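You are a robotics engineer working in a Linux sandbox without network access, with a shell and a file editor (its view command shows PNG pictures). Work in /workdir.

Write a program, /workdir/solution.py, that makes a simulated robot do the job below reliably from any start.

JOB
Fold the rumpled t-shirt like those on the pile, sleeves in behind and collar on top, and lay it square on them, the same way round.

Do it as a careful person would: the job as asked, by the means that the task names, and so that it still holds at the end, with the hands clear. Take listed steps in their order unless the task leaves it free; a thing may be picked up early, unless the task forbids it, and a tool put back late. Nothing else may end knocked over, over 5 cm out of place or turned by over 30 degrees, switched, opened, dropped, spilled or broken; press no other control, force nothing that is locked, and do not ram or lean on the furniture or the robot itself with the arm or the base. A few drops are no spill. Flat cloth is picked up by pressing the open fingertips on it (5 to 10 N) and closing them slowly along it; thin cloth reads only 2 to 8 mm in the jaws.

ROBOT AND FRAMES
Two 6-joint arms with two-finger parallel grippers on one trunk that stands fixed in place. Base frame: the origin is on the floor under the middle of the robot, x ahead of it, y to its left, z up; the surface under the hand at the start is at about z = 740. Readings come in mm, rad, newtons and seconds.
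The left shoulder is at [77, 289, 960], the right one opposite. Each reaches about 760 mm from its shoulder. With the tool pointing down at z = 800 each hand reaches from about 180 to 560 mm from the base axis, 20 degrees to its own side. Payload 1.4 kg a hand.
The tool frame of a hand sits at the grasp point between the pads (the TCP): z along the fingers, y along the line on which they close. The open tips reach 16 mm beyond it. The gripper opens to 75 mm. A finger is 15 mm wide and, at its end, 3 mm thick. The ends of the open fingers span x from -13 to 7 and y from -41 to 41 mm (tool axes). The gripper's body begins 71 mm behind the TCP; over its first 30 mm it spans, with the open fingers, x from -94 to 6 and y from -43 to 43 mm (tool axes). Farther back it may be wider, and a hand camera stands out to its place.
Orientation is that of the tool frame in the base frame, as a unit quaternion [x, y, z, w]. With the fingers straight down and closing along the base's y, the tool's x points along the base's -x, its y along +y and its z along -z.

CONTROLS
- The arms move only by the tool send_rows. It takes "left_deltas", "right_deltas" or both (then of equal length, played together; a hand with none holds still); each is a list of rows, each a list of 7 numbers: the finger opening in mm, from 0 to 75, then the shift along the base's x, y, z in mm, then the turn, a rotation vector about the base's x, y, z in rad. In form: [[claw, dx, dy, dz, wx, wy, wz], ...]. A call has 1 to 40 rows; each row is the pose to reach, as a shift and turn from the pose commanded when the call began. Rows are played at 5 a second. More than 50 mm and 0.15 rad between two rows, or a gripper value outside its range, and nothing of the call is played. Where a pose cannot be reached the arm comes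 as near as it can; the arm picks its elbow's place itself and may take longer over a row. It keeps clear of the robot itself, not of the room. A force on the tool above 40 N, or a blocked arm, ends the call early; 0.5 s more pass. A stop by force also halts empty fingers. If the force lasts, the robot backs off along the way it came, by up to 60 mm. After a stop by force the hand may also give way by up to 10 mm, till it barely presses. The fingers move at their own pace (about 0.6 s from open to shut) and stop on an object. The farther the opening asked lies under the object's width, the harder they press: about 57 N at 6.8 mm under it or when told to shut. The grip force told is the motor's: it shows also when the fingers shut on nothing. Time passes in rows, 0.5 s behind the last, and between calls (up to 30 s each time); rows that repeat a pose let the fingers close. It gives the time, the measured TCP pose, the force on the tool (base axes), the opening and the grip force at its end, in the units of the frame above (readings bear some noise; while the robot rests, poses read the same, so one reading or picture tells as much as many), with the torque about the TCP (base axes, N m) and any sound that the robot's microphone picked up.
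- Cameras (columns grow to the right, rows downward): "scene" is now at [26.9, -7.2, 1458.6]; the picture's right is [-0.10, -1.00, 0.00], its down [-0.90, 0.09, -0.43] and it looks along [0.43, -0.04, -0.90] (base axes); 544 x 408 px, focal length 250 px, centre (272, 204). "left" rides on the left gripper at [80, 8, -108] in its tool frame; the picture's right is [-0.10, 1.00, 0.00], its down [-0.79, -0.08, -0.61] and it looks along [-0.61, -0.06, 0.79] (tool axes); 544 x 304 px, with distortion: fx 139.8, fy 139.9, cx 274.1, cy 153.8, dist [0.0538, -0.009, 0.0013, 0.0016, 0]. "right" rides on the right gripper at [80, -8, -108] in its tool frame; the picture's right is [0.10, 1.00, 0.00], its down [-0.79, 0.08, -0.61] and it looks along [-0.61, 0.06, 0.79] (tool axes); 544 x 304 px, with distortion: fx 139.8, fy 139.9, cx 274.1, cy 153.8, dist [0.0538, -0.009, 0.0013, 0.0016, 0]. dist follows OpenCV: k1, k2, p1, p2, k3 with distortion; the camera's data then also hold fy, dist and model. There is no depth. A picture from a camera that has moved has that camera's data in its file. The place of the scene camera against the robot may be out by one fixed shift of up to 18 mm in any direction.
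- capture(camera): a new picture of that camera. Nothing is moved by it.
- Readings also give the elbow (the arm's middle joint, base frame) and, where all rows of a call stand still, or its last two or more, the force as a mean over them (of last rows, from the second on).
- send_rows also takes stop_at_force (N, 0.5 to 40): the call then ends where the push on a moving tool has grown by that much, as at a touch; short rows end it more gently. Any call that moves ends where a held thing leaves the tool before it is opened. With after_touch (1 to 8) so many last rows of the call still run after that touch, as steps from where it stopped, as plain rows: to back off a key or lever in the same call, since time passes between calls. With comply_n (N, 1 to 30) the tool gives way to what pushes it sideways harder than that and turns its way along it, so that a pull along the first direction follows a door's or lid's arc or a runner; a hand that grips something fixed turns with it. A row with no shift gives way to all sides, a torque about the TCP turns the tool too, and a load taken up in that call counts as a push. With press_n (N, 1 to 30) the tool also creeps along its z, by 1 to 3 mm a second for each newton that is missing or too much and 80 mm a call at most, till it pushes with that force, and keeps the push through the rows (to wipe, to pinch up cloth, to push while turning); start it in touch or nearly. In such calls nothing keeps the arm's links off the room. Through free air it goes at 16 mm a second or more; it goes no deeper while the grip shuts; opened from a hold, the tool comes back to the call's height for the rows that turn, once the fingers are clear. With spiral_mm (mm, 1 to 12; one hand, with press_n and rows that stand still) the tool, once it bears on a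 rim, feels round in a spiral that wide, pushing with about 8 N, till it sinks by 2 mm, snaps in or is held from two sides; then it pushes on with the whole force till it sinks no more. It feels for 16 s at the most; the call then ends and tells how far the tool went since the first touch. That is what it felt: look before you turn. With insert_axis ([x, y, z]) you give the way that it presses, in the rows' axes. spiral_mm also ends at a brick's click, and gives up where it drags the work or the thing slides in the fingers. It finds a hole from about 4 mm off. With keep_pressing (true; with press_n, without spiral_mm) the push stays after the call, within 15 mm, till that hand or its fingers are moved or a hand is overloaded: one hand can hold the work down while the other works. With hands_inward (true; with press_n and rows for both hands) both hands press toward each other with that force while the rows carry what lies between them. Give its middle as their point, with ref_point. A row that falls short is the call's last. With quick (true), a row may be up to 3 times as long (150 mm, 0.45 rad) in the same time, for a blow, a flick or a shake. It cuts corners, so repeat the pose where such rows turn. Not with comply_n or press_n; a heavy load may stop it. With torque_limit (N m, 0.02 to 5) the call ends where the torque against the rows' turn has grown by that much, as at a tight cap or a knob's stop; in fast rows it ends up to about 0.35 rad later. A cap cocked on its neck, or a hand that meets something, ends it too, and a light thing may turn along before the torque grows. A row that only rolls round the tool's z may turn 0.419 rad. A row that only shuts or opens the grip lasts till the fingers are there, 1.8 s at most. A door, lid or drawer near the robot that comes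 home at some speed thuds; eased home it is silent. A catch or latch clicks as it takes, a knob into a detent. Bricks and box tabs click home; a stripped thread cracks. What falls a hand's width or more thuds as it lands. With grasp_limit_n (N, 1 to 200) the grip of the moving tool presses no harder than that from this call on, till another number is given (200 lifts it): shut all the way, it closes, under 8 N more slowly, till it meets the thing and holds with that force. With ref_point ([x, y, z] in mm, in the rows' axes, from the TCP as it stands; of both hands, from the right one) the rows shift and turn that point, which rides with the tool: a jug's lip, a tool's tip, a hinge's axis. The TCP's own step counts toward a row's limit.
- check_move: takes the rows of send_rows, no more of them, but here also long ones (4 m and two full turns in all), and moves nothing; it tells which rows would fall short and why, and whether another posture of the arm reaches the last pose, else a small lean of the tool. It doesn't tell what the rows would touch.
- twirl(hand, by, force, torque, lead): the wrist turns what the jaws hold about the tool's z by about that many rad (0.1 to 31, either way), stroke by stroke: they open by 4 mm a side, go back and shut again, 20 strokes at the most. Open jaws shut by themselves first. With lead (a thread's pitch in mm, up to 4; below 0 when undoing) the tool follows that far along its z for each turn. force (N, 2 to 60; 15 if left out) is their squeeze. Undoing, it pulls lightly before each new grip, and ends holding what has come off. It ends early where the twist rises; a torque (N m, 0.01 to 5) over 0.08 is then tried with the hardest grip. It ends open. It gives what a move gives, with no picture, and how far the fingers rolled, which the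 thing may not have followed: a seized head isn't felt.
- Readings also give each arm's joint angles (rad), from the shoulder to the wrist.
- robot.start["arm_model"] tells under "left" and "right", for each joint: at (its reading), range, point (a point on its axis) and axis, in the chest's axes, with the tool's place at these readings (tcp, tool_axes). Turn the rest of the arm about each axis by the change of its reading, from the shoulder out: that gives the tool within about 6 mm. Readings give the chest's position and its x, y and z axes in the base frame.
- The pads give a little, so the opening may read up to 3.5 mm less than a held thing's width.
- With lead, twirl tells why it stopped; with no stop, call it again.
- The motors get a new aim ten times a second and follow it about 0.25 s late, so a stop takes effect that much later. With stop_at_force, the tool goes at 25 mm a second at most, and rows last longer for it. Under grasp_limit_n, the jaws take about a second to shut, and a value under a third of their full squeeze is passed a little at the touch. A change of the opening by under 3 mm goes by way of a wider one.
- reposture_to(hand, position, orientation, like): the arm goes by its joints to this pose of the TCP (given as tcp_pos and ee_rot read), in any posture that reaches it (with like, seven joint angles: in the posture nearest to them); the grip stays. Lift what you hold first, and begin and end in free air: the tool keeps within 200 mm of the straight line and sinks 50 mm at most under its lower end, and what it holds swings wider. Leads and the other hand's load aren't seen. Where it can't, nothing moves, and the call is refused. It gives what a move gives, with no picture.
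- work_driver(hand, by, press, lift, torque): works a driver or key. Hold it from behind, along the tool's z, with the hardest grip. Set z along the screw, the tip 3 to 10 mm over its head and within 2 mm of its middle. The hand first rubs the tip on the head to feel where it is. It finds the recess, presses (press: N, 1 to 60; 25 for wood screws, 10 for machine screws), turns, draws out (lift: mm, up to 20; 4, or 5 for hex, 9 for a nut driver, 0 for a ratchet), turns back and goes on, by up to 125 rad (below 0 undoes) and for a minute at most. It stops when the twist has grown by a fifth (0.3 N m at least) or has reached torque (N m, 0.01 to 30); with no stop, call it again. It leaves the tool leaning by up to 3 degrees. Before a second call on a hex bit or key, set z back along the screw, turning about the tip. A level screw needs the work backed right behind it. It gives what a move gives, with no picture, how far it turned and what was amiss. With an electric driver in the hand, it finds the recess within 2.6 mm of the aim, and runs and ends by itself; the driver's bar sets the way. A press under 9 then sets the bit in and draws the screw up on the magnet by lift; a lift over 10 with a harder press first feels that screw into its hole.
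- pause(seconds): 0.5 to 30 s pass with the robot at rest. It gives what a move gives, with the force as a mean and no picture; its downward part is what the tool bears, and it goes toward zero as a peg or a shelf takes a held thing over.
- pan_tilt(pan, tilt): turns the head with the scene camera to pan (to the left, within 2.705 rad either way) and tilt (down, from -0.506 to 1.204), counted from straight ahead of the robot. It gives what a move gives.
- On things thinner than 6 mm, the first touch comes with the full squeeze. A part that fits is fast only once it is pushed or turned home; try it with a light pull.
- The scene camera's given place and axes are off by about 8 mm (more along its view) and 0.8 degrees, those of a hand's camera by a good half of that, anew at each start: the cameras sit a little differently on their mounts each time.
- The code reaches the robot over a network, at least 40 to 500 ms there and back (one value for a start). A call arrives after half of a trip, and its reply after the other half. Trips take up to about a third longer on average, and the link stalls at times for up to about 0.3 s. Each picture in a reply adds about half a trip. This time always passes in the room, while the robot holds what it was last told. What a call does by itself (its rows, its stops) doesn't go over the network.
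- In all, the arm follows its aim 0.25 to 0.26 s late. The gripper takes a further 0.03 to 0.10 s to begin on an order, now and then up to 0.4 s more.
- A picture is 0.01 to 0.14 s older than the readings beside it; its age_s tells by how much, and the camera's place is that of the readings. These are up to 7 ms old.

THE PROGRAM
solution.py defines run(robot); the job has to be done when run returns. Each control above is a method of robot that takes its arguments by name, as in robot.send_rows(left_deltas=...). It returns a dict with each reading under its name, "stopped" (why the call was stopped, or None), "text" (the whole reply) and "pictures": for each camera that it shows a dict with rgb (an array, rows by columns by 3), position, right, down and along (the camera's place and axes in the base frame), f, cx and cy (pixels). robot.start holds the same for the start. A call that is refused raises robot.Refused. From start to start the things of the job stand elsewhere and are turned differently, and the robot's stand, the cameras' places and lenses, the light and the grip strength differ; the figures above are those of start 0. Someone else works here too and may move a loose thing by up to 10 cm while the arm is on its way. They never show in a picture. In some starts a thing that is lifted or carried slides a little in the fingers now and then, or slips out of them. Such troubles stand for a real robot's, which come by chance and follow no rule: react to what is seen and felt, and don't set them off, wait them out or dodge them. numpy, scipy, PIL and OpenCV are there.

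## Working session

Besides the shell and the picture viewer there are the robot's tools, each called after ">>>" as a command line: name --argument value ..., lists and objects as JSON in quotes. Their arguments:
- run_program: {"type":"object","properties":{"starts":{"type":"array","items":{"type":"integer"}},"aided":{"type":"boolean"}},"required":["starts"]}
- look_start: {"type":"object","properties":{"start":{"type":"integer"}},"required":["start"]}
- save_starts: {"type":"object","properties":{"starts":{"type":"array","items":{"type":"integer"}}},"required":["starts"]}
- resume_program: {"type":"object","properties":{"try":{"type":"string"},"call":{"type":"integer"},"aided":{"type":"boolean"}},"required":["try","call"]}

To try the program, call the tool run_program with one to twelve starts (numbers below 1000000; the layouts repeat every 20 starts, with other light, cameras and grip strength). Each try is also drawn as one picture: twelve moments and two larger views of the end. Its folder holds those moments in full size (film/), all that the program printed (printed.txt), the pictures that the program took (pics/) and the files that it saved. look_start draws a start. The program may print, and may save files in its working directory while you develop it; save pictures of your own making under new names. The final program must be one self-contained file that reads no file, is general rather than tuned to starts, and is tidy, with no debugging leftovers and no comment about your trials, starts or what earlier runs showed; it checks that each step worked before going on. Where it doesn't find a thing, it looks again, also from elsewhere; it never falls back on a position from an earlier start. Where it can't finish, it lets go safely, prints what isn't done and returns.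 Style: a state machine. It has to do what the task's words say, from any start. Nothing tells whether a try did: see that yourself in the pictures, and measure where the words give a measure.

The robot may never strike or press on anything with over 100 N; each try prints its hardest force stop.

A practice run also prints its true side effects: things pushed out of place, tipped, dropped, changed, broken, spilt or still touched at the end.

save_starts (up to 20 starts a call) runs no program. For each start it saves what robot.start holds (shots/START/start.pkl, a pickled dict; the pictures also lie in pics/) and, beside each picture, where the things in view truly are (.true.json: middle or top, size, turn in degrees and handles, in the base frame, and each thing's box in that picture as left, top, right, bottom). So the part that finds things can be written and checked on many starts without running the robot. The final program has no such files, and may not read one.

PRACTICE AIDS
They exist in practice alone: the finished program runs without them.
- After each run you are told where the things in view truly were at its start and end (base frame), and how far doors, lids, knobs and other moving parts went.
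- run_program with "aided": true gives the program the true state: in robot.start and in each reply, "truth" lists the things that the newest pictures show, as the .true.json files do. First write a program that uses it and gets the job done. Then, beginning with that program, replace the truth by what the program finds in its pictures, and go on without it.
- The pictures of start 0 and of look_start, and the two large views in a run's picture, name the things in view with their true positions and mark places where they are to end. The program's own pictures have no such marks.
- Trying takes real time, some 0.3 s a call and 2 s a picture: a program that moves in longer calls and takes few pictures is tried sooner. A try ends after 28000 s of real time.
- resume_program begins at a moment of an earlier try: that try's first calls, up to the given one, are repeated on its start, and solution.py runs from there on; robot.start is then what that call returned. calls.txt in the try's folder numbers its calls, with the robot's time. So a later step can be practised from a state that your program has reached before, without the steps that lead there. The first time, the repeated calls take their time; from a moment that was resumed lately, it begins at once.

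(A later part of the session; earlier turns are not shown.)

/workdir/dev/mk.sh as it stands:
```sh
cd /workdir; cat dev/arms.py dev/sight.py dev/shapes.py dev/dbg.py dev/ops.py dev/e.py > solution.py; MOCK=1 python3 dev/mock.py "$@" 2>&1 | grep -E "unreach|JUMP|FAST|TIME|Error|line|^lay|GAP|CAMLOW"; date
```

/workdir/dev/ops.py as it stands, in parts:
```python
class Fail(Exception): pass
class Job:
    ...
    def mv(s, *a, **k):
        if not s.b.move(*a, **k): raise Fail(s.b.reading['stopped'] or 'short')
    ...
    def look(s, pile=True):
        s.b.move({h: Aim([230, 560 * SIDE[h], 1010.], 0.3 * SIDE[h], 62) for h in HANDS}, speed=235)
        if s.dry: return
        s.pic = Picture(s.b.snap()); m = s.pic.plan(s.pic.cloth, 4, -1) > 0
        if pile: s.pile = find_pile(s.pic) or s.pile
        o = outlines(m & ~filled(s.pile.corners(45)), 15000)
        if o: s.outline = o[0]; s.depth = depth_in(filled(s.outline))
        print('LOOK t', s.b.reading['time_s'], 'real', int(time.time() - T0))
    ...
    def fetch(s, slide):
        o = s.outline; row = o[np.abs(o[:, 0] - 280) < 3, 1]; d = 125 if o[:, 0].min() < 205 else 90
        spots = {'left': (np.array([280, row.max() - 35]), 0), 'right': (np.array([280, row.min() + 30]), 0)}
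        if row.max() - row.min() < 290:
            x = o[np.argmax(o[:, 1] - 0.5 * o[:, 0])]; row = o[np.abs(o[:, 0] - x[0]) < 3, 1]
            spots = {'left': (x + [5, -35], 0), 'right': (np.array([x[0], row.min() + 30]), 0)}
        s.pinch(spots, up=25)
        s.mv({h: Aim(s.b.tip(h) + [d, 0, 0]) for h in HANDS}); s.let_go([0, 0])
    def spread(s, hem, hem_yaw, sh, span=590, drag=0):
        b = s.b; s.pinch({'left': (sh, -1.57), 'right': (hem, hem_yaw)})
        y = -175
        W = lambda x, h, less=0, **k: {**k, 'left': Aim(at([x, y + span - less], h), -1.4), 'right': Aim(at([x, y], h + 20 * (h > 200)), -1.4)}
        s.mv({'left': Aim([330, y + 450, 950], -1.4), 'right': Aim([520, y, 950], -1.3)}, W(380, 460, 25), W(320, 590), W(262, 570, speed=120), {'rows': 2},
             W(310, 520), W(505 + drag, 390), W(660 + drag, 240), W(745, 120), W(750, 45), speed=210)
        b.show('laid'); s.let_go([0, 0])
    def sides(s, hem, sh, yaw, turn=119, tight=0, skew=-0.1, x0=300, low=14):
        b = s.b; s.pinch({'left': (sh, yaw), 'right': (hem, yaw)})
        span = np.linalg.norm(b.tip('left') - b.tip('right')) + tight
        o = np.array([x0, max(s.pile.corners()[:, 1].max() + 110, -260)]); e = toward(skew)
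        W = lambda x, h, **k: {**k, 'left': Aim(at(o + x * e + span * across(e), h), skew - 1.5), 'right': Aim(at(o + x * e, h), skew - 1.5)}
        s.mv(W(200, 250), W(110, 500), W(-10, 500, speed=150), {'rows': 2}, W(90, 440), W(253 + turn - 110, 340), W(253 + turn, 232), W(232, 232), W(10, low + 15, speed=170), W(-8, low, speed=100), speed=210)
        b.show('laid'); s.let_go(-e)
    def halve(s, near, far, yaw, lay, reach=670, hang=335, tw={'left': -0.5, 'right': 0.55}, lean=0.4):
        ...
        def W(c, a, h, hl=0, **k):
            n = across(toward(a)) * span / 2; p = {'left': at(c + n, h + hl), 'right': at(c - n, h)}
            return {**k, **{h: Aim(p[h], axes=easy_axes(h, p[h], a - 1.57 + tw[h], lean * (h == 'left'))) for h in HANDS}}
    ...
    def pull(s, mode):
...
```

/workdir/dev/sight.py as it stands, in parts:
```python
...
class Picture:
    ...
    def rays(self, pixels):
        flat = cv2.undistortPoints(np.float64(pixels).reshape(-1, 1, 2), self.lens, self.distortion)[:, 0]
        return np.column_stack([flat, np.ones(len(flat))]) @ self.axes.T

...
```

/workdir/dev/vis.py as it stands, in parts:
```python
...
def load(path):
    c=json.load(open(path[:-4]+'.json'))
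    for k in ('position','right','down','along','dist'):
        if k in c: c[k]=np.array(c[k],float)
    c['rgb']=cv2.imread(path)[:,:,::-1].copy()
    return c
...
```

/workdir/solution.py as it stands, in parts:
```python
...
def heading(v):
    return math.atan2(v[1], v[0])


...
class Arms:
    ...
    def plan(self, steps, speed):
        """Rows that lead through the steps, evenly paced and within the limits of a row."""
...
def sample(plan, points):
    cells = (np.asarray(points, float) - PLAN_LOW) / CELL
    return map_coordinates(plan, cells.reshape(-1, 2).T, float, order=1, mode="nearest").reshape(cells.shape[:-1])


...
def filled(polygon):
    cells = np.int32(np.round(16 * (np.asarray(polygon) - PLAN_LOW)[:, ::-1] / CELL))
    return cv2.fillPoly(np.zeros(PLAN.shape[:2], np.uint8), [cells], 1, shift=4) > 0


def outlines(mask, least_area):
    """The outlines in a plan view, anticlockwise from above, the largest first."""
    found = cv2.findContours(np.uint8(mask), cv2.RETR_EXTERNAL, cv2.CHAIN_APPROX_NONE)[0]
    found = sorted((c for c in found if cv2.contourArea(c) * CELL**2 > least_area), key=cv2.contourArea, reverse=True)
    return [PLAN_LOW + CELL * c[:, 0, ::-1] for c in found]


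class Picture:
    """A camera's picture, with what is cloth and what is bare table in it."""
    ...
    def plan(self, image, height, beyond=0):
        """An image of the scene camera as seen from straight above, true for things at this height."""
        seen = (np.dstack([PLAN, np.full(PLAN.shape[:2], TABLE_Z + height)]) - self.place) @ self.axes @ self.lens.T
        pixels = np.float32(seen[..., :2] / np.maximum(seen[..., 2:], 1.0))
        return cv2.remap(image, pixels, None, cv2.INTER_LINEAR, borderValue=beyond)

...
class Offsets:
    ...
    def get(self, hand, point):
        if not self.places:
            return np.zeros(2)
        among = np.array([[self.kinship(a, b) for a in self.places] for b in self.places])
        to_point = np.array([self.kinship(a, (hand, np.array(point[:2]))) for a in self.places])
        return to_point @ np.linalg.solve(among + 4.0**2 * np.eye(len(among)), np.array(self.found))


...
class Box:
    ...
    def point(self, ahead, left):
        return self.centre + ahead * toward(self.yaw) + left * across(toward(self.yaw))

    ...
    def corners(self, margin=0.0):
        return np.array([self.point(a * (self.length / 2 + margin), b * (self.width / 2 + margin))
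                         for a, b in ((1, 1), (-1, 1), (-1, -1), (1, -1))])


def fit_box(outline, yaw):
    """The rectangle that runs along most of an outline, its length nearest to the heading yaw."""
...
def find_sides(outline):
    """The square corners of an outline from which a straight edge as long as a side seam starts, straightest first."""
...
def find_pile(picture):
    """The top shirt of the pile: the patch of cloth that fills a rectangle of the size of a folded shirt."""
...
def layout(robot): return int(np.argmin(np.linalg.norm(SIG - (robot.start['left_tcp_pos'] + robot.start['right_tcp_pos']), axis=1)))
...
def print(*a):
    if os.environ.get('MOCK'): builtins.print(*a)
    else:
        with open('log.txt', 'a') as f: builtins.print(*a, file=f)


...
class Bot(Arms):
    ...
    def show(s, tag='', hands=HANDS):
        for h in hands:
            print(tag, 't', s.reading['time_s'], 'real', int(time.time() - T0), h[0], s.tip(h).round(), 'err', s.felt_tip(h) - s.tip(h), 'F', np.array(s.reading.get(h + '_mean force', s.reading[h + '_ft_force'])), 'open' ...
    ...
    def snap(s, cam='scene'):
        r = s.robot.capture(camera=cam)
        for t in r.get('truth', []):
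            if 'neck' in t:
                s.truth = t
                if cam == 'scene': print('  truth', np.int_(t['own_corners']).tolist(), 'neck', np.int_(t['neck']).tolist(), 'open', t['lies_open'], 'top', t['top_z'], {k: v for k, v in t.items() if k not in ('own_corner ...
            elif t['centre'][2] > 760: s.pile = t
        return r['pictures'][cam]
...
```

```bash
cd /workdir && python3 - <<'E'
s=open('dev/ops.py').read()
s=s.replace("def sides(s, hem, sh, yaw, turn=119, tight=0, skew=-0.1, x0=300, low=14):","def sides(s, hem, sh, yaw, turn=119, tight=0, skew=-0.1, x0=300, low=14, hh=232):")
s=s.replace("""        s.mv(W(200, 250), W(110, 500), W(-10, 500, speed=150), {'rows': 2}, W(90, 440), W(253 + turn - 110, 340), W(253 + turn, 232), W(232, 232), W(10, low + 15, speed=170), W(-8, low, speed=100), speed=210)""",
"""        s.mv(W(200, 250), W(110, 500), W(-10, 500, speed=150), speed=210); b.show('hang')
        if not s.dry: b.snap()
        s.mv(W(90, 440), W(253 + turn - 110, 340), W(253 + turn, hh), speed=210)
        if not s.dry: b.snap()
        s.mv(W(hh, hh), W(10, low + 15, speed=170), W(-8, low, speed=100), speed=210)""")
open('dev/ops.py','w').write(s)
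E
cat > dev/e.py <<'E'
def heap_spots(j):
    sd = find_sides(j.outline)[0]; d = math.cos(0.47) * sd.up - math.sin(0.47) * sd.inward
    d = math.cos(0.47) * sd.up + math.sin(0.47) * -sd.inward
    c = sd.beyond[np.argmax(sd.beyond @ d)]
    print('heap', sd.corner, heading(sd.up), sd.stray, 'shoulder', c, (c - sd.corner) @ sd.up, (c - sd.corner) @ sd.inward)
    return sd.corner + 25 * sd.up + 15 * sd.inward, heading(-sd.up), c - 26 * sd.up - 10 * sd.inward
def near_spots(j):
    S = [s for s in find_sides(j.outline) if s.up[1] > 0.8 and s.inward[0] > 0.8]
    if not S: raise Fail('no near side')
    sd = S[0]; ts = np.arange(-60, 760.); line = sd.corner + 100 * sd.inward + ts[:, None] * sd.up; inside = np.flatnonzero(sample(j.depth, line) > 0)
    print('near side', sd.corner, heading(sd.up), sd.stray, ts[inside[[0, -1]]])
    return line[inside[0] + 22], line[inside[-1] - 28], heading(-sd.up)
def run(robot):
    k = layout(robot); j = Job(robot); v = k % 12
    try:
        robot.pan_tilt(pan=0, tilt=1.0); j.look()
        hem, yaw, sh = heap_spots(j)
        if sh[0] < 245: j.fetch(0); j.look(); hem, yaw, sh = heap_spots(j)
        var = dict(span=[590, 602][v % 2], drag=[0, 30][v // 2 % 2]); print('VAR', var)
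        j.spread(hem, yaw, sh, **var); j.look()
        if os.environ.get('MOCK'): spots = np.array([580., -180]), np.array([600., 420]), -1.6
        else: spots = near_spots(j)
        var = dict(tight=[0, 10][v // 6], hh=[215, 232, 250][v % 3]); print('VAR', var)
        j.sides(*spots, **var); j.look()
        bx = fit_box(j.outline, 1.47); print('strip', bx)
        if not 220 < bx.width < 340 or bx.length < 600: raise Fail('bad strip')
        a = -bx.length / 2 + 326
        j.halve(bx.point(a, bx.width / 2 - 25), bx.point(a, -bx.width / 2 + 25), bx.yaw - 1.57, [0, 0.2, 0.35][v // 4]); j.look(False)
        j.pull(['across', 'along'][v % 2]); j.look(False)
    except Fail as f: print('FAIL', f); j.b.snap()
E
cat > dev/t_heap.py <<'E'
import os,sys,glob;os.environ['MOCK']='1';sys.path.insert(0,'/workdir/dev')
from vis import load
exec(open('/workdir/solution.py').read())
class J: pass
for d in sorted(glob.glob('/workdir/runs/00[89]_*')):
    pic=Picture(load(sorted(glob.glob(d+'/pics/*_scene.png'))[1]));j=J();pile=find_pile(pic)
    j.outline=outlines((pic.plan(pic.cloth,4,-1)>0)&~filled(pile.corners(45)),15000)[0];print(d[-2:],heap_spots(j)[2])
E
sh dev/mk.sh; python3 dev/t_heap.py | paste - - | sed -E 's/(\.[0-9]{2})[0-9]+/\1/g'
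```

```text
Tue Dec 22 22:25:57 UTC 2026
heap [ 654.  -316.7] 2.38 1.03 shoulder [292.6 127.6] 568.16 72.82	20 [304.6 102.5]
heap [ 673.7 -315.3] 2.42 0.70 shoulder [284.5 127.5] 584.44 77.41	21 [297.5 102.9]
heap [ 613.2 -298.8] 2.43 0.76 shoulder [230.1 120. ] 563.09 71.37	22 [243.5  95.6]
heap [ 488.9 -277.4] 2.21 0.83 shoulder [201.3 231.4] 579.60 75.87	23 [208.9 204.6]
heap [ 582.1 -302.2] 2.36 0.85 shoulder [226.7 144.2] 566.06 71.86	24 [238.3 118.9]
heap [ 590.8 -334.7] 2.37 0.75 shoulder [220.6 123.7] 584.36 75.30	25 [232.5  98.5]
heap [ 551.3 -327.7] 2.38 0.75 shoulder [182.3 118.6] 574.75 70.89	26 [194.3  93.5]
heap [ 631.4 -278.7] 2.34 0.90 shoulder [282.6 177.8] 570.17 70.88	27 [293.6 152.3]
heap [ 625.5 -343.1] 2.34 0.75 shoulder [274.6 123.7] 579.28 73.56	28 [285.6  98.1]
heap [ 560.3 -282.4] 2.37 0.84 shoulder [202.6 157.9] 562.88 70.49	29 [214.4 132.7]
heap [ 589.9 -203.8] 2.47 0.63 shoulder [184.1 227.9] 585.89 87.97	30 [198.3 203.9]
heap [ 542.8 -328.2] 2.24 0.75 shoulder [242.6 173.6] 579.73 76.42	31 [250.9 147. ]
heap [ 622.9 -303.4] 2.32 0.88 shoulder [282.5 167.7] 576.41 74.26	32 [293.  141.9]
heap [ 516.2 -293.8] 2.34 0.64 shoulder [176.6 165.8] 566.03 77.89	33 [187.6 140.2]
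heap [ 564.1 -349.1] 2.30 0.71 shoulder [234.5 125.7] 573.59 71.32	34 [244.4  99.7]
heap [ 502.8 -393.1] 2.32 0.76 shoulder [170.7  72.1] 566.25 77.73	35 [181.2  46.3]
heap [ 622.4 -285.1] 2.44 0.78 shoulder [230.2 138.4] 572.49 73.45	36 [243.8 114.1]
heap [ 551. -311.] 2.24 0.88 shoulder [257.5 175.9] 563.94 72.23	37 [265.8 149.4]
heap [ 599.2 -326.8] 2.33 0.73 shoulder [260.6 129.9] 563.90 72.22	38 [271.4 104.2]
heap [ 568.2 -307.3] 2.35 0.67 shoulder [214.8 146.3] 570.43 72.90	39 [226.2 120.9]
```

>>> run_program --starts '[0,1,14,3,16,17,18,7,8,9,10,11]' --aided true

```text
start 0: the program ran to its end; ended at 111 s after 52 calls; force stops 0; side effects: none; picture: runs/014_start0/film.png
truly, at the start (base frame, mm): blue t-shirt middle [454.0, 0.0, 753.0], its own corners (two of the hem, then the upper outer ends) [[685.0, 111.0, 742.0], [616.0, -321.0, 742.0], [287.0, -79.0, 741.0], [340.0, -78.0, 751.0]], the middle of its top edge [347.0, 169.0, 747.0], 46% lying open
truly, at the end (base frame, mm): blue t-shirt middle [474.0, -391.0, 774.0], its own corners (two of the hem, then the upper outer ends) [[559.0, -188.0, 744.0], [557.0, -395.0, 757.0], [581.0, -579.0, 780.0], [538.0, -168.0, 770.0]], the middle of its top edge [647.0, -468.0, 791.0], 35% lying open; folded blue t-shirt middle [506.0, -538.0, 769.0], turned -92.0 degrees; folded blue t-shirt middle [511.0, -545.0, 749.0], turned -95.0 degrees

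start 1: the program ran to its end; ended at 123 s after 49 calls; force stops 0; side effects: none; picture: runs/014_start1/film.png
truly, at the start (base frame, mm): blue t-shirt middle [454.0, 5.0, 753.0], its own corners (two of the hem, then the upper outer ends) [[681.0, 125.0, 742.0], [627.0, -310.0, 742.0], [290.0, -80.0, 741.0], [342.0, -77.0, 751.0]], the middle of its top edge [340.0, 170.0, 747.0], 46% lying open
truly, at the end (base frame, mm): blue t-shirt middle [431.0, -256.0, 755.0], its own corners (two of the hem, then the upper outer ends) [[553.0, -184.0, 743.0], [539.0, -367.0, 750.0], [528.0, -351.0, 758.0], [549.0, -157.0, 747.0]], the middle of its top edge [631.0, -289.0, 742.0], 34% lying open; folded blue t-shirt middle [446.0, -553.0, 769.0], turned -94.0 degrees; folded blue t-shirt middle [451.0, -566.0, 749.0], turned -96.0 degrees

start 14: the program ran to its end; ended at 31 s after 15 calls; force stops 0; side effects: none; picture: runs/014_start14/film.png
truly, at the start (base frame, mm): blue t-shirt middle [411.0, 14.0, 753.0], its own corners (two of the hem, then the upper outer ends) [[651.0, 105.0, 742.0], [544.0, -320.0, 742.0], [237.0, -50.0, 741.0], [290.0, -54.0, 751.0]], the middle of its top edge [318.0, 191.0, 747.0], 46% lying open
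truly, at the end (base frame, mm): blue t-shirt middle [455.0, 28.0, 754.0], its own corners (two of the hem, then the upper outer ends) [[660.0, 99.0, 742.0], [520.0, -310.0, 742.0], [259.0, 12.0, 741.0], [305.0, -12.0, 750.0]], the middle of its top edge [407.0, 212.0, 746.0], 41% lying open; folded blue t-shirt middle [469.0, -559.0, 769.0], turned -88.0 degrees; folded blue t-shirt middle [475.0, -565.0, 749.0], turned -90.0 degrees

start 3: the program ran to its end; ended at 154 s after 62 calls; force stops 0; side effects: none; picture: runs/014_start3/film.png
truly, at the start (base frame, mm): blue t-shirt middle [385.0, 79.0, 753.0], its own corners (two of the hem, then the upper outer ends) [[630.0, 154.0, 742.0], [496.0, -263.0, 742.0], [208.0, 26.0, 741.0], [260.0, 20.0, 751.0]], the middle of its top edge [304.0, 262.0, 747.0], 46% lying open; folded blue t-shirt middle [393.0, -491.0, 769.0], turned -93.0 degrees
truly, at the end (base frame, mm): blue t-shirt middle [400.0, -432.0, 788.0], its own corners (two of the hem, then the upper outer ends) [[527.0, -251.0, 742.0], [517.0, -494.0, 793.0], [462.0, -518.0, 780.0], [485.0, -216.0, 754.0]], the middle of its top edge [524.0, -527.0, 782.0], 28% lying open; folded blue t-shirt middle [393.0, -491.0, 769.0], turned -93.0 degrees; folded blue t-shirt middle [398.0, -503.0, 749.0], turned -95.0 degrees

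start 16: the program ran to its end; ended at 108 s after 52 calls; force stops 0; side effects: none; picture: runs/014_start16/film.png
truly, at the start (base frame, mm): blue t-shirt middle [448.0, 31.0, 753.0], its own corners (two of the hem, then the upper outer ends) [[671.0, 158.0, 742.0], [631.0, -278.0, 742.0], [286.0, -59.0, 741.0], [339.0, -54.0, 751.0]], the middle of its top edge [329.0, 192.0, 747.0], 46% lying open
truly, at the end (base frame, mm): blue t-shirt middle [449.0, -531.0, 780.0], its own corners (two of the hem, then the upper outer ends) [[562.0, -468.0, 759.0], [506.0, -619.0, 761.0], [510.0, -735.0, 788.0], [586.0, -435.0, 753.0]], the middle of its top edge [628.0, -600.0, 760.0], 33% lying open; folded blue t-shirt middle [451.0, -578.0, 749.0], turned -100.0 degrees; folded blue t-shirt middle [355.0, -738.0, 761.0], turned -121.0 degrees

start 17: the program ran to its end; ended at 116 s after 52 calls; force stops 0; side effects: none; picture: runs/014_start17/film.png
truly, at the start (base frame, mm): blue t-shirt middle [453.0, 25.0, 753.0], its own corners (two of the hem, then the upper outer ends) [[698.0, 103.0, 742.0], [569.0, -316.0, 742.0], [277.0, -30.0, 741.0], [329.0, -37.0, 751.0]], the middle of its top edge [370.0, 207.0, 747.0], 46% lying open
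truly, at the end (base frame, mm): blue t-shirt middle [437.0, -432.0, 779.0], its own corners (two of the hem, then the upper outer ends) [[576.0, -218.0, 746.0], [605.0, -413.0, 756.0], [476.0, -612.0, 782.0], [523.0, -210.0, 758.0]], the middle of its top edge [559.0, -541.0, 781.0], 33% lying open; folded blue t-shirt middle [422.0, -514.0, 769.0], turned -89.0 degrees; folded blue t-shirt middle [428.0, -522.0, 749.0], turned -92.0 degrees

start 18: the program ran to its end; ended at 128 s after 52 calls; force stops 0; side effects: shirt pile tipped; shirt pile on the floor; shirt pile was pushed out of place; picture: runs/014_start18/film.png
truly, at the start (base frame, mm): blue t-shirt middle [441.0, 12.0, 753.0], its own corners (two of the hem, then the upper outer ends) [[676.0, 114.0, 742.0], [590.0, -316.0, 742.0], [271.0, -61.0, 741.0], [323.0, -62.0, 751.0]], the middle of its top edge [340.0, 184.0, 747.0], 46% lying open
truly, at the end (base frame, mm): blue t-shirt middle [469.0, -501.0, 765.0], its own corners (two of the hem, then the upper outer ends) [[599.0, -422.0, 743.0], [569.0, -634.0, 762.0], [573.0, -663.0, 761.0], [567.0, -445.0, 766.0]], the middle of its top edge [644.0, -443.0, 756.0], 36% lying open; folded blue t-shirt middle [506.0, -570.0, 749.0], turned -85.0 degrees

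start 7: the program ran to its end; ended at 31 s after 15 calls; force stops 0; side effects: work shirt is still touched; picture: runs/014_start7/film.png
truly, at the start (base frame, mm): blue t-shirt middle [475.0, 52.0, 753.0], its own corners (two of the hem, then the upper outer ends) [[710.0, 153.0, 742.0], [624.0, -276.0, 742.0], [305.0, -21.0, 741.0], [357.0, -22.0, 751.0]], the middle of its top edge [374.0, 224.0, 747.0], 45% lying open
truly, at the end (base frame, mm): blue t-shirt middle [422.0, -217.0, 776.0], its own corners (two of the hem, then the upper outer ends) [[414.0, -340.0, 746.0], [251.0, -526.0, 996.0], [552.0, -175.0, 758.0], [397.0, 143.0, 751.0]], the middle of its top edge [670.0, -105.0, 742.0], 52% lying open; folded blue t-shirt middle [488.0, -488.0, 769.0], turned -97.0 degrees; folded blue t-shirt middle [491.0, -500.0, 749.0], turned -100.0 degrees

start 8: the program ran to its end; ended at 129 s after 52 calls; force stops 0; side effects: none; picture: runs/014_start8/film.png
truly, at the start (base frame, mm): blue t-shirt middle [445.0, 0.0, 753.0], its own corners (two of the hem, then the upper outer ends) [[680.0, 104.0, 742.0], [597.0, -326.0, 742.0], [276.0, -74.0, 741.0], [328.0, -74.0, 751.0]], the middle of its top edge [343.0, 172.0, 747.0], 45% lying open
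truly, at the end (base frame, mm): blue t-shirt middle [463.0, -485.0, 783.0], its own corners (two of the hem, then the upper outer ends) [[608.0, -374.0, 742.0], [532.0, -648.0, 790.0], [512.0, -637.0, 790.0], [565.0, -411.0, 786.0]], the middle of its top edge [609.0, -486.0, 781.0], 31% lying open; folded blue t-shirt middle [466.0, -543.0, 769.0], turned -92.0 degrees; folded blue t-shirt middle [472.0, -553.0, 749.0], turned -95.0 degrees

start 9: the program ran to its end; ended at 94 s after 43 calls; force stops 1, the hardest at 40 N; side effects: work shirt is still touched; picture: runs/014_start9/film.png
truly, at the start (base frame, mm): blue t-shirt middle [395.0, 51.0, 753.0], its own corners (two of the hem, then the upper outer ends) [[626.0, 163.0, 742.0], [557.0, -270.0, 742.0], [228.0, -28.0, 741.0], [281.0, -27.0, 751.0]], the middle of its top edge [287.0, 220.0, 747.0], 46% lying open
truly, at the end (base frame, mm): blue t-shirt middle [452.0, 127.0, 751.0], its own corners (two of the hem, then the upper outer ends) [[374.0, -218.0, 745.0], [437.0, -225.0, 742.0], [410.0, 232.0, 741.0], [526.0, 302.0, 754.0]], the middle of its top edge [501.0, 406.0, 755.0], 45% lying open

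start 10: the program ran to its end; ended at 89 s after 37 calls; force stops 0; side effects: work shirt is still touched; picture: runs/014_start10/film.png
truly, at the start (base frame, mm): blue t-shirt middle [377.0, 112.0, 753.0], its own corners (two of the hem, then the upper outer ends) [[596.0, 245.0, 742.0], [569.0, -192.0, 742.0], [218.0, 16.0, 741.0], [270.0, 23.0, 751.0]], the middle of its top edge [253.0, 269.0, 747.0], 45% lying open; folded blue t-shirt middle [419.0, -412.0, 769.0], turned -96.0 degrees
truly, at the end (base frame, mm): blue t-shirt middle [451.0, 168.0, 749.0], its own corners (two of the hem, then the upper outer ends) [[308.0, -169.0, 742.0], [513.0, -189.0, 742.0], [424.0, 333.0, 741.0], [455.0, 372.0, 749.0]], the middle of its top edge [511.0, 464.0, 742.0], 55% lying open; folded blue t-shirt middle [419.0, -412.0, 769.0], turned -96.0 degrees; folded blue t-shirt middle [423.0, -425.0, 749.0], turned -99.0 degrees

start 11: the program ran to its end; ended at 135 s after 52 calls; force stops 0; side effects: none; picture: runs/014_start11/film.png
truly, at the start (base frame, mm): blue t-shirt middle [431.0, 34.0, 753.0], its own corners (two of the hem, then the upper outer ends) [[674.0, 115.0, 742.0], [550.0, -306.0, 742.0], [255.0, -23.0, 741.0], [307.0, -28.0, 751.0]], the middle of its top edge [346.0, 215.0, 747.0], 46% lying open; folded blue t-shirt middle [467.0, -554.0, 769.0], turned -89.0 degrees; folded blue t-shirt middle [473.0, -562.0, 749.0], turned -92.0 degrees
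truly, at the end (base frame, mm): blue t-shirt middle [471.0, -483.0, 785.0], its own corners (two of the hem, then the upper outer ends) [[569.0, -267.0, 742.0], [633.0, -487.0, 793.0], [545.0, -623.0, 781.0], [562.0, -323.0, 756.0]], the middle of its top edge [604.0, -599.0, 781.0], 31% lying open; folded blue t-shirt middle [467.0, -555.0, 769.0], turned -89.0 degrees; folded blue t-shirt middle [473.0, -562.0, 749.0], turned -92.0 degrees
```

```bash
cd /workdir && for d in runs/014_*; do echo "== $d"; grep -E "NOTE|FAIL|stop|VAR|strip|near side|LOOK" $d/log.txt | sed -E 's/(\.[0-9]{2})[0-9]+/\1/g; s/np.float64//g' | cut -c1-200 | paste -s; done
```

```text
== runs/014_start0
LOOK t 4.3 real 5	VAR {'span': 590, 'drag': 0}	LOOK t 34.7 real 453	near side [ 445.8 -175.6] 1.67 1.69 [ -1. 623.]	VAR {'tight': 0, 'hh': 215}	LOOK t 64.6 real 768	strip Box(centre=array([448. ,   9.8]), yaw=(1.49), length=(661.10), width=(285.33))	LOOK t 96.4 real 1283	LOOK t 111.3 real 1503
== runs/014_start1
LOOK t 4.2 real 5	VAR {'span': 602, 'drag': 0}	LOOK t 38.3 real 434	near side [ 430. -176.] 1.65 1.78 [ -7. 645.]	VAR {'tight': 0, 'hh': 232}	LOOK t 73.2 real 765	strip Box(centre=array([448.3,  31.9]), yaw=(1.49), length=(676.11), width=(278.05))	LOOK t 112.2 real 1368	FAIL empty
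== runs/014_start10
LOOK t 5.1 real 5	LOOK t 31.8 real 472	VAR {'span': 590, 'drag': 30}	LOOK t 61.8 real 766	near side [ 491.4 -164. ] 1.63 2.39 [ -9. 632.]	VAR {'tight': 10, 'hh': 232}	  NOTE ['right hand out of reach, approached as far as the arm can: row 2 (row 2: joint 6 at its end (1 is at the shoulder); short by 17.0 mm and 0.0 rad)']	stop t 88.8 real 1133 l [330. 448. 752.] err [0. 0. 0.] F [ 3.7  0.6 -1.2] open 24.1 0.2	stop t 88.8 real 1133 r [ 287. -147.  754.] err [0. 0. 0.] F [ 2.8  1.  -2.4] open 24.1 0.0	FAIL short
== runs/014_start11
LOOK t 4.5 real 4	VAR {'span': 602, 'drag': 30}	LOOK t 37.4 real 434	near side [ 480.8 -172. ] 1.65 1.04 [ -7. 647.]	VAR {'tight': 10, 'hh': 250}	LOOK t 71.9 real 775	strip Box(centre=array([455. ,  51.3]), yaw=(1.47), length=(677.03), width=(294.88))	LOOK t 112.0 real 1480	LOOK t 134.1 real 1653
== runs/014_start14
LOOK t 4.7 real 5	LOOK t 27.4 real 395	VAR {'span': 590, 'drag': 30}	  NOTE ['left hand out of reach, approached as far as the arm can: row 14 (row 14: the arm would meet the other arm; short by 20.0 mm and 0.07 rad)', 'right hand out of reach, approached as far as the	stop t 31.2 real 399 l [422.  38. 923.] err [0. 0. 0.] F [ 6.7 -4.4  1.8] open 62.5 0.1	stop t 31.2 real 399 r [ 493. -170.  921.] err [0. 0. 0.] F [6.9 3.2 1. ] open 61.8 0.0	FAIL stopped in row 15 (left hand): the arm was blocked (arm near the other arm); the commanded pose is now the measured one
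== runs/014_start16
LOOK t 4.5 real 4	VAR {'span': 590, 'drag': 0}	LOOK t 30.0 real 358	near side [ 440.8 -193. ] 1.66 1.77 [ -7. 650.]	VAR {'tight': 0, 'hh': 232}	LOOK t 61.1 real 704	strip Box(centre=array([454.6,  32.9]), yaw=(1.51), length=(680.18), width=(280.40))	LOOK t 93.0 real 1121	LOOK t 107.8 real 1497
== runs/014_start17
LOOK t 4.3 real 4	VAR {'span': 602, 'drag': 0}	LOOK t 33.7 real 422	near side [ 459.2 -189. ] 1.68 1.37 [ -5. 624.]	VAR {'tight': 0, 'hh': 250}	LOOK t 64.1 real 744	strip Box(centre=array([460.5,  19.3]), yaw=(1.50), length=(650.63), width=(295.43))	LOOK t 100.3 real 1385	LOOK t 115.6 real 1586
== runs/014_start18
LOOK t 4.9 real 5	VAR {'span': 590, 'drag': 30}	LOOK t 35.2 real 376	near side [ 477. -184.] 1.60 1.48 [ -4. 649.]	VAR {'tight': 10, 'hh': 215}	LOOK t 70.9 real 755	strip Box(centre=array([463.9,  43.7]), yaw=(1.46), length=(674.87), width=(294.85))	LOOK t 109.1 real 1340	  NOTE ['heard: thud, thud']	LOOK t 126.8 real 1581
== runs/014_start3
LOOK t 4.7 real 5	LOOK t 26.7 real 493	VAR {'span': 602, 'drag': 30}	LOOK t 59.5 real 819	near side [ 462.7 -178.5] 1.64 3.05 [ -5. 644.]	VAR {'tight': 0, 'hh': 215}	LOOK t 93.9 real 1300	strip Box(centre=array([451.3,  55.5]), yaw=(1.49), length=(677.55), width=(296.77))	LOOK t 129.6 real 1633	LOOK t 153.9 real 1774
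== runs/014_start7
LOOK t 4.3 real 5	VAR {'span': 602, 'drag': 30}	LOOK t 30.8 real 412	FAIL no near side
== runs/014_start8
LOOK t 4.8 real 5	VAR {'span': 590, 'drag': 0}	LOOK t 37.6 real 436	near side [ 444.9 -167.3] 1.50 3.63 [  3. 684.]	VAR {'tight': 10, 'hh': 250}	LOOK t 76.2 real 806	strip Box(centre=array([467.8,  65.7]), yaw=(1.46), length=(681.29), width=(318.11))	LOOK t 112.0 real 1403	LOOK t 128.7 real 1589
== runs/014_start9
LOOK t 4.5 real 4	LOOK t 27.7 real 420	VAR {'span': 602, 'drag': 0}	LOOK t 57.7 real 754	near side [ 495.5 -169.1] 1.71 1.14 [ -4. 641.]	VAR {'tight': 10, 'hh': 215}	LOOK t 88.0 real 1090	strip Box(centre=array([472.5, 120.5]), yaw=(1.48), length=(642.20), width=(252.20))	  NOTE ['the right forearm leant on something, up to 12 N', 'stopped in row 3 (left hand): the force on the tool passed its limit at 40 N (the readings are from after the stop); the commanded pose is 	stop t 94.1 real 1129 l [354.  95. 752.] err [0. 0. 0.] F [ 2.3 -0.9  2.5] open 62.4 0.1	stop t 94.1 real 1129 r [565.  84. 750.] err [0. 0. 0.] F [ 9.2  5.1 -1.8] open 61.6 0.0	FAIL stopped in row 3 (left hand): the force on the tool passed its limit at 40 N (the readings are from after the stop); the commanded pose is now the measured one
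```

```bash
cd /workdir && ls runs/014_start0/pics/*.png | xargs -n1 basename | paste -s; python3 dev/last.py 014 -k 0,1,8,11,16,17,18 -i=2,5 -n 4 -s 0.45 -r 200,900,-400,520
```

```text
000_left.png	000_right.png	000_scene.png	003_scene.png	005_left.png	006_right.png	018_scene.png	020_left.png	021_right.png	029_scene.png	031_scene.png	036_scene.png	038_left.png	039_right.png	046_scene.png	048_scene.png	049_right.png	054_scene.png	056_right.png	065_scene.png
```

View /workdir/view/a.png

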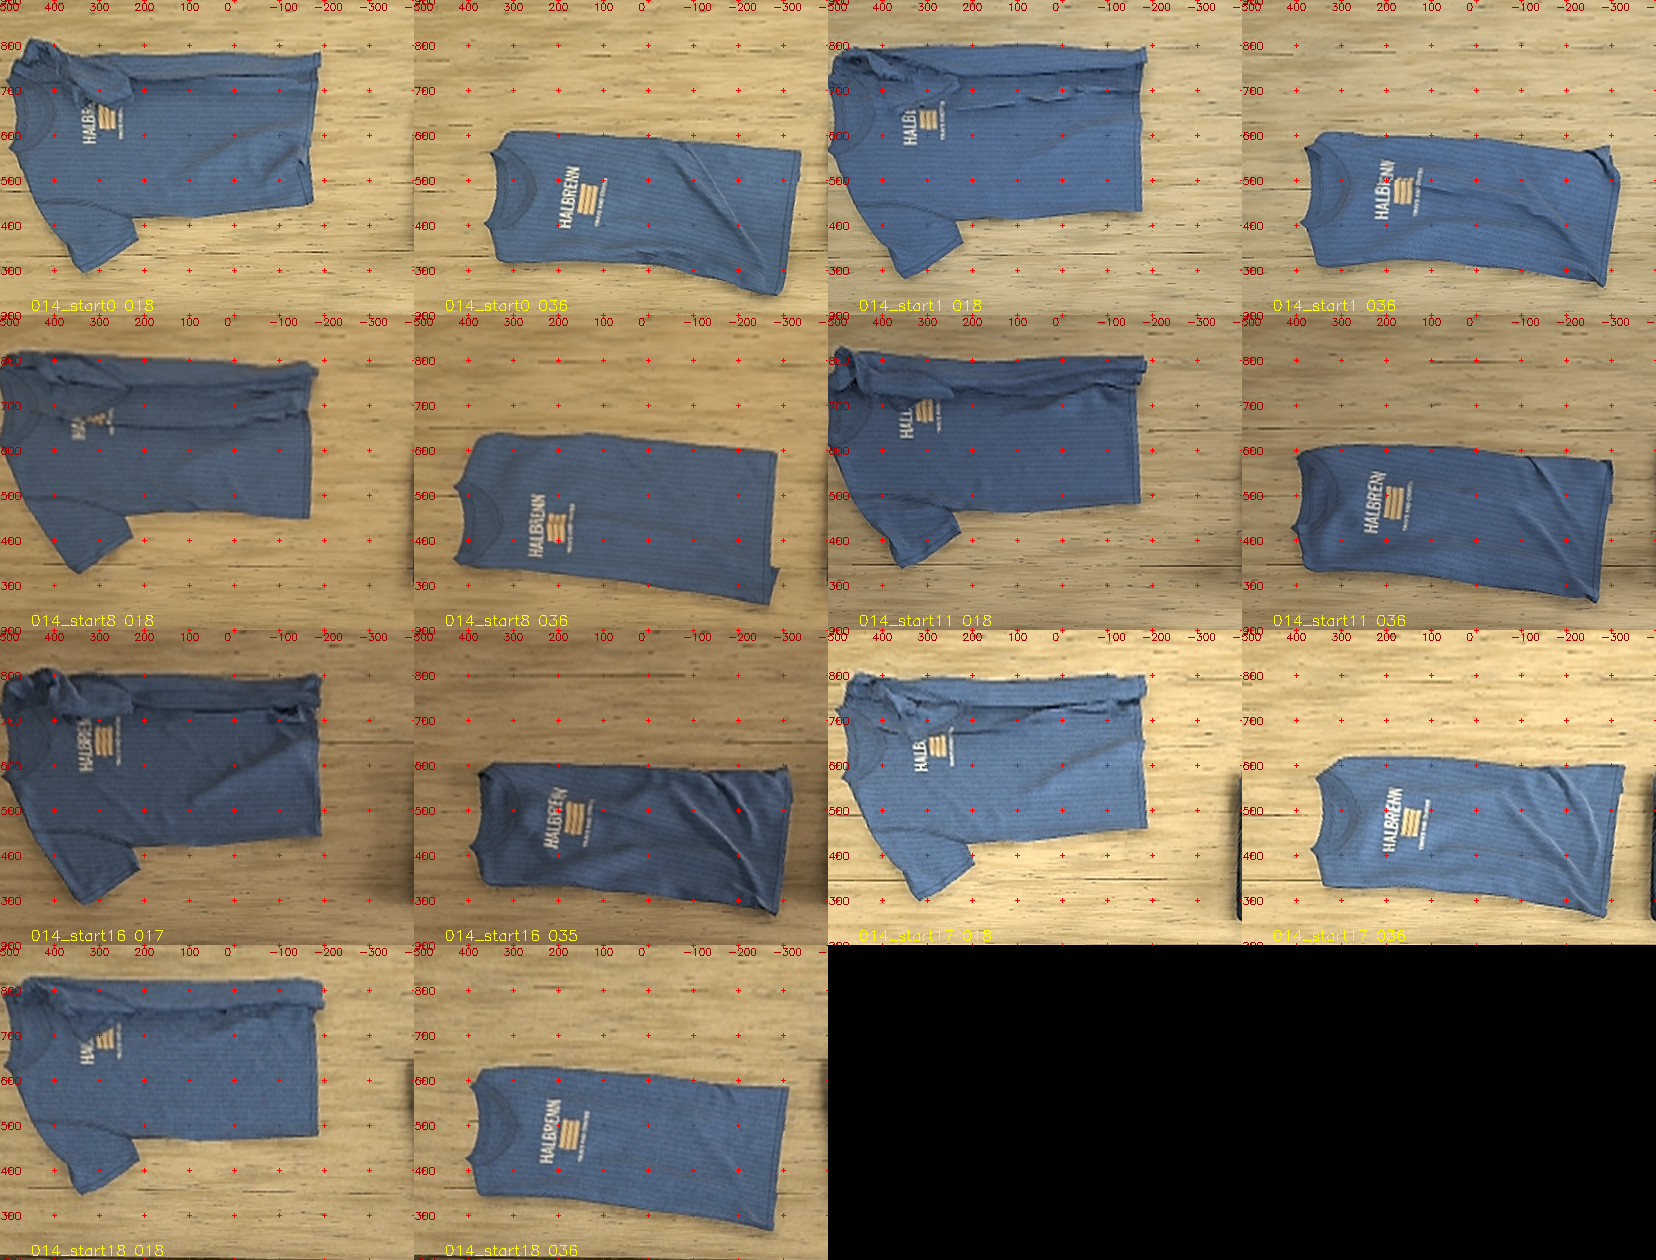

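```bash
cd /workdir && python3 dev/last.py 014 -k 0,1,3,8,11,16,17,18 -i=-2,-1 -n 4 -s 0.5 -r 200,750,-800,0 -z 765
```

```text
(no output)
```

View /workdir/view/a.png

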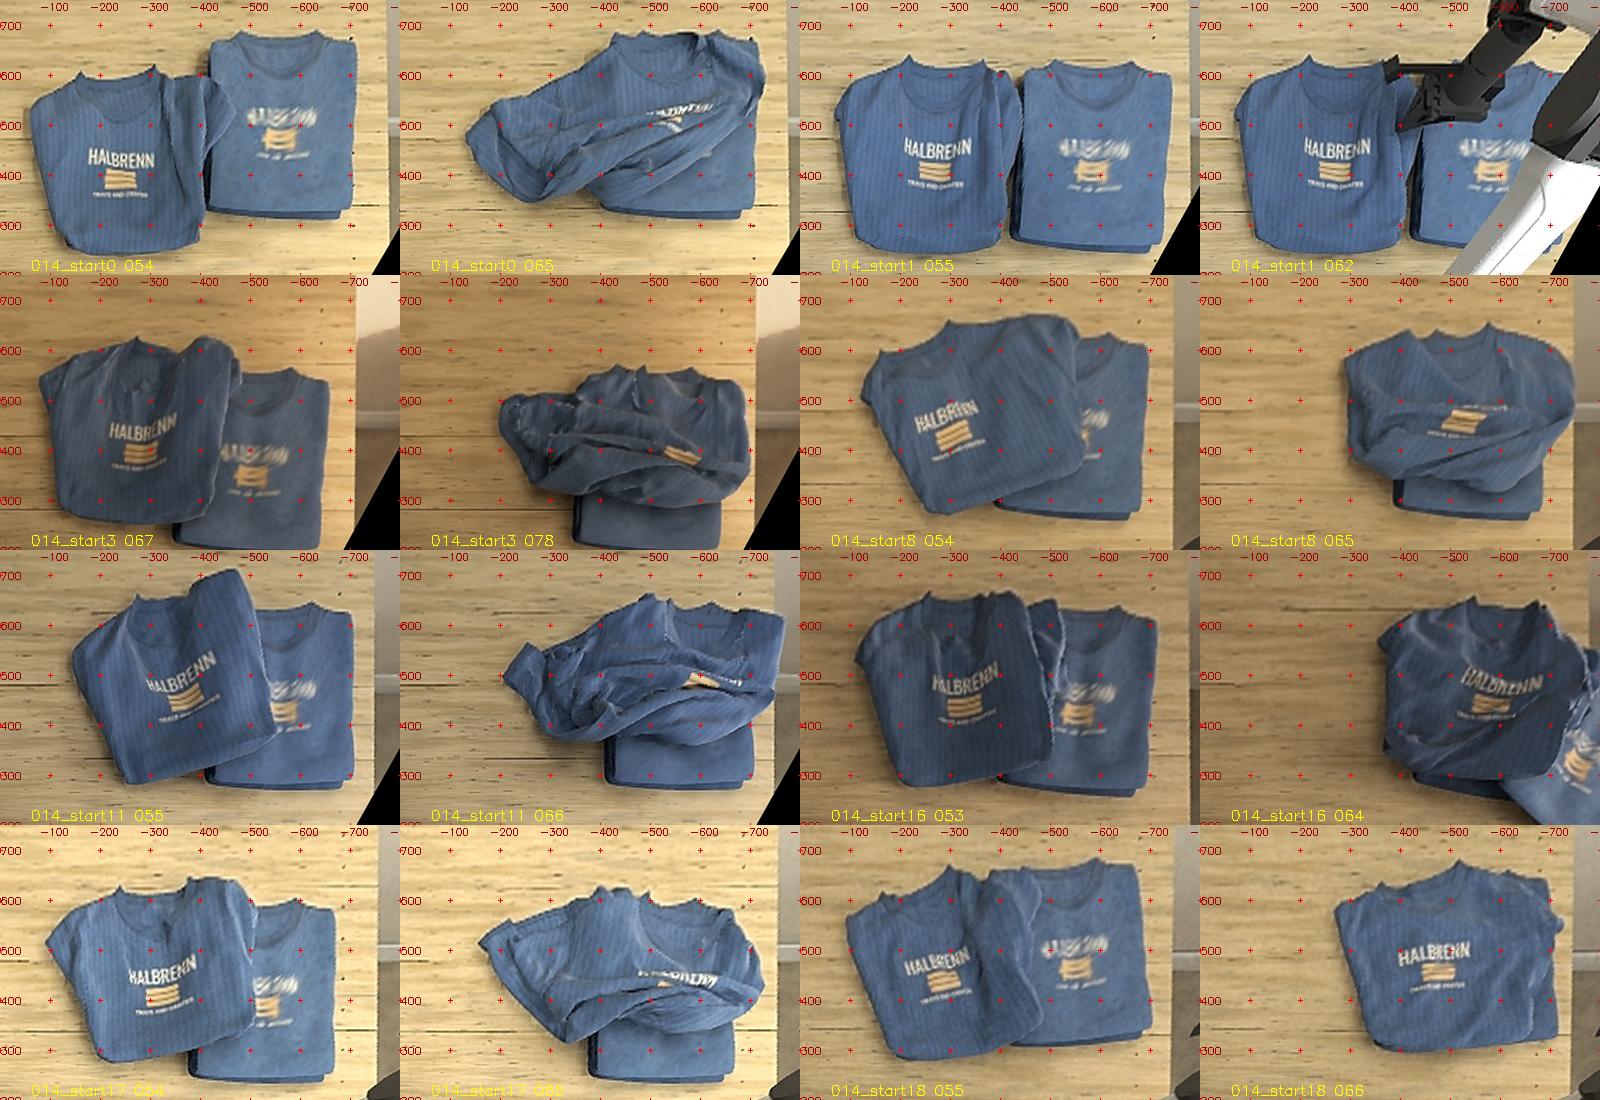

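```bash
cd /workdir && python3 dev/last.py 014 -k 1,16 -i=4,6,7 -n 3 -s 1 --raw; ls runs/014_start1/film; grep -E "reg|closed|up t|laid|hang|truth" runs/014_start1/log.txt | cut -c1-170
```

```text
00_0s.png
01_10s.png
02_29s.png
03_39s.png
04_52s.png
05_59s.png
06_74s.png
07_84s.png
08_94s.png
09_107s.png
10_121s.png
11_123s.png
  truth [[681, 125, 742], [627, -310, 742], [290, -80, 741], [342, -77, 751]] neck [340, 170, 747] open 0.46 top 791.0 {}
  reg left guess [0. 0.] [-10.2   8.4] 1.0
  reg right guess [-8.   6.6] [-8.6 -6.3] 1.0
closed t 18.2 real 152 l [269.  83. 736.] err [12.   4.9  5.7] F [ 0.8  0.7 16.3] open 3.4 19.1
closed t 18.2 real 152 r [ 645. -295.  742.] err [14.9  5.1  9. ] F [-6.2  0.   7.5] open 3.4 22.1
up t 19.8 real 181 l [269.  83. 775.] err [ 1.7 -1.3 -4.3] F [ 0.6  0.  -2.2] open 3.0 17.6
up t 19.8 real 181 r [ 645. -295.  775.] err [ 2.1  3.  -6.1] F [ 0.3 -0.1 -2.9] open 3.4 21.6
laid t 31.1 real 388 l [750. 427. 785.] err [-3.9  0.6 -2.8] F [-9.7 -0.9  1.5] open 3.0 18.0
laid t 31.1 real 388 r [ 750. -175.  785.] err [-8.6  2.1 -5.1] F [-9.9 -0.8  1.9] open 3.4 21.7
  truth [[458, -164, 742], [736, -173, 760], [662, 375, 757], [315, 366, 751]] neck [659, 504, 742] open 0.73 top 790.0 {}
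  reg left guess [-9.2  6.8] [-15.2   4.4] 0.98
  reg right guess [-9.3 -2.6] [ -2.6 -12. ] 1.0
closed t 52.0 real 546 l [498. 445. 736.] err [2.2 1.9 5.8] F [ 1.6 -0.9 11. ] open 4.9 8.7
closed t 52.0 real 546 r [ 541. -140.  738.] err [6.6 1.1 5.4] F [4.5 0.4 7. ] open 4.2 18.6
up t 53.5 real 570 l [498. 445. 775.] err [ 2.1  2.1 -3. ] F [ 0.4 -0.4 -2.1] open 4.6 7.1
up t 53.5 real 570 r [ 541. -140.  775.] err [ 1.3  1.3 -2.9] F [ 1.7  0.6 -2.3] open 4.2 17.5
hang t 58.2 real 629 l [ 349.  325. 1240.] err [1.9 0.9 1.3] F [-0.5 -1.7  0.7] open 4.6 6.0
hang t 58.2 real 629 r [ 290. -259. 1240.] err [ 2.7 -1.   2.1] F [0.1 2.3 0.5] open 3.8 16.6
  truth [[290, -275, 1159], [310, -280, 907], [359, 215, 746], [302, 282, 1068]] neck [356, 372, 1084] open 0.15 top 1243.0 {}
  truth [[660, -309, 892], [578, -293, 742], [406, 210, 742], [665, 250, 805]] neck [702, 341, 820] open 0.45 top 979.0 {}
laid t 66.8 real 734 l [351. 325. 754.] err [-4.6 -4.  -0.1] F [ 2.3  0.1 -2.4] open 4.6 6.0
laid t 66.8 real 734 r [ 292. -259.  754.] err [ 1.4 -1.4  1.1] F [ 1.4 -0.5  1.2] open 3.8 15.9
  truth [[358, -281, 745], [538, -286, 742], [383, 213, 741], [479, 263, 747]] neck [496, 366, 742] open 0.52 top 771.0 {}
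  reg left guess [-9.8  4.6] [-18.3   7.9] 1.0
  reg right guess [-7.1 -6. ] [-21.6  -4.7] 1.0
closed t 83.9 real 831 l [358.  14. 739.] err [8.8 4.1 7.7] F [-3.7  5.7 18.1] open 4.2 55.3
closed t 83.9 real 831 r [593.  24. 745.] err [ 3.2  9.9 10.1] F [0.7 3.1 8.9] open 4.2 55.3
up t 85.6 real 862 l [358.  14. 775.] err [ 3.5  2.2 -1.6] F [ 1.  -0.7 -2.4] open 4.2 55.1
up t 85.6 real 862 r [593.  24. 775.] err [-0.2  4.8  2.8] F [-0.8  0.2  0.9] open 4.2 55.2
  truth [[385, 15, 776], [550, -34, 742], [573, 2, 779], [378, 35, 789]] neck [495, 98, 742] open 0.15 top 1085.0 {}
hang t 93.7 real 1068 l [ 650. -140. 1145.] err [ -2.2   1.2 -10.1] F [-5.1  4.1 -1.5] open 3.8 55.3
hang t 93.7 real 1068 r [ 650. -372. 1145.] err [-4.3  0.2 -1.9] F [ 0.3 -0.1  0.8] open 3.8 55.3
  truth [[660, -188, 831], [632, -357, 811], [649, -351, 862], [677, -155, 857]] neck [680, -275, 794] open 0.12 top 1140.0 {}
laid t 99.8 real 1260 l [ 305. -140.  764.] err [1.  1.5 1.9] F [ 1.  -0.1  2.5] open 3.4 54.9
laid t 99.8 real 1260 r [ 305. -372.  794.] err [-1.2  1.2  1.5] F [ 3.1 -0.7 -0.8] open 3.8 54.9
  truth [[553, -184, 743], [539, -367, 751], [528, -351, 760], [549, -157, 747]] neck [631, -289, 742] open 0.34 top 795.0 {}
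closed t 121.1 real 1452 r [ 469. -372.  773.] err [-2.4  2.2  1.5] F [-1.4  0.8  0.8] open 0.0 34.4
up t 122.5 real 1469 r [ 469. -372.  797.] err [-0.2  2.3 -4. ] F [ 0.4 -0.2 -2.8] open 0.0 34.6
  truth [[553, -184, 743], [539, -367, 750], [528, -351, 758], [549, -157, 747]] neck [631, -289, 742] open 0.34 top 790.0 {}
```

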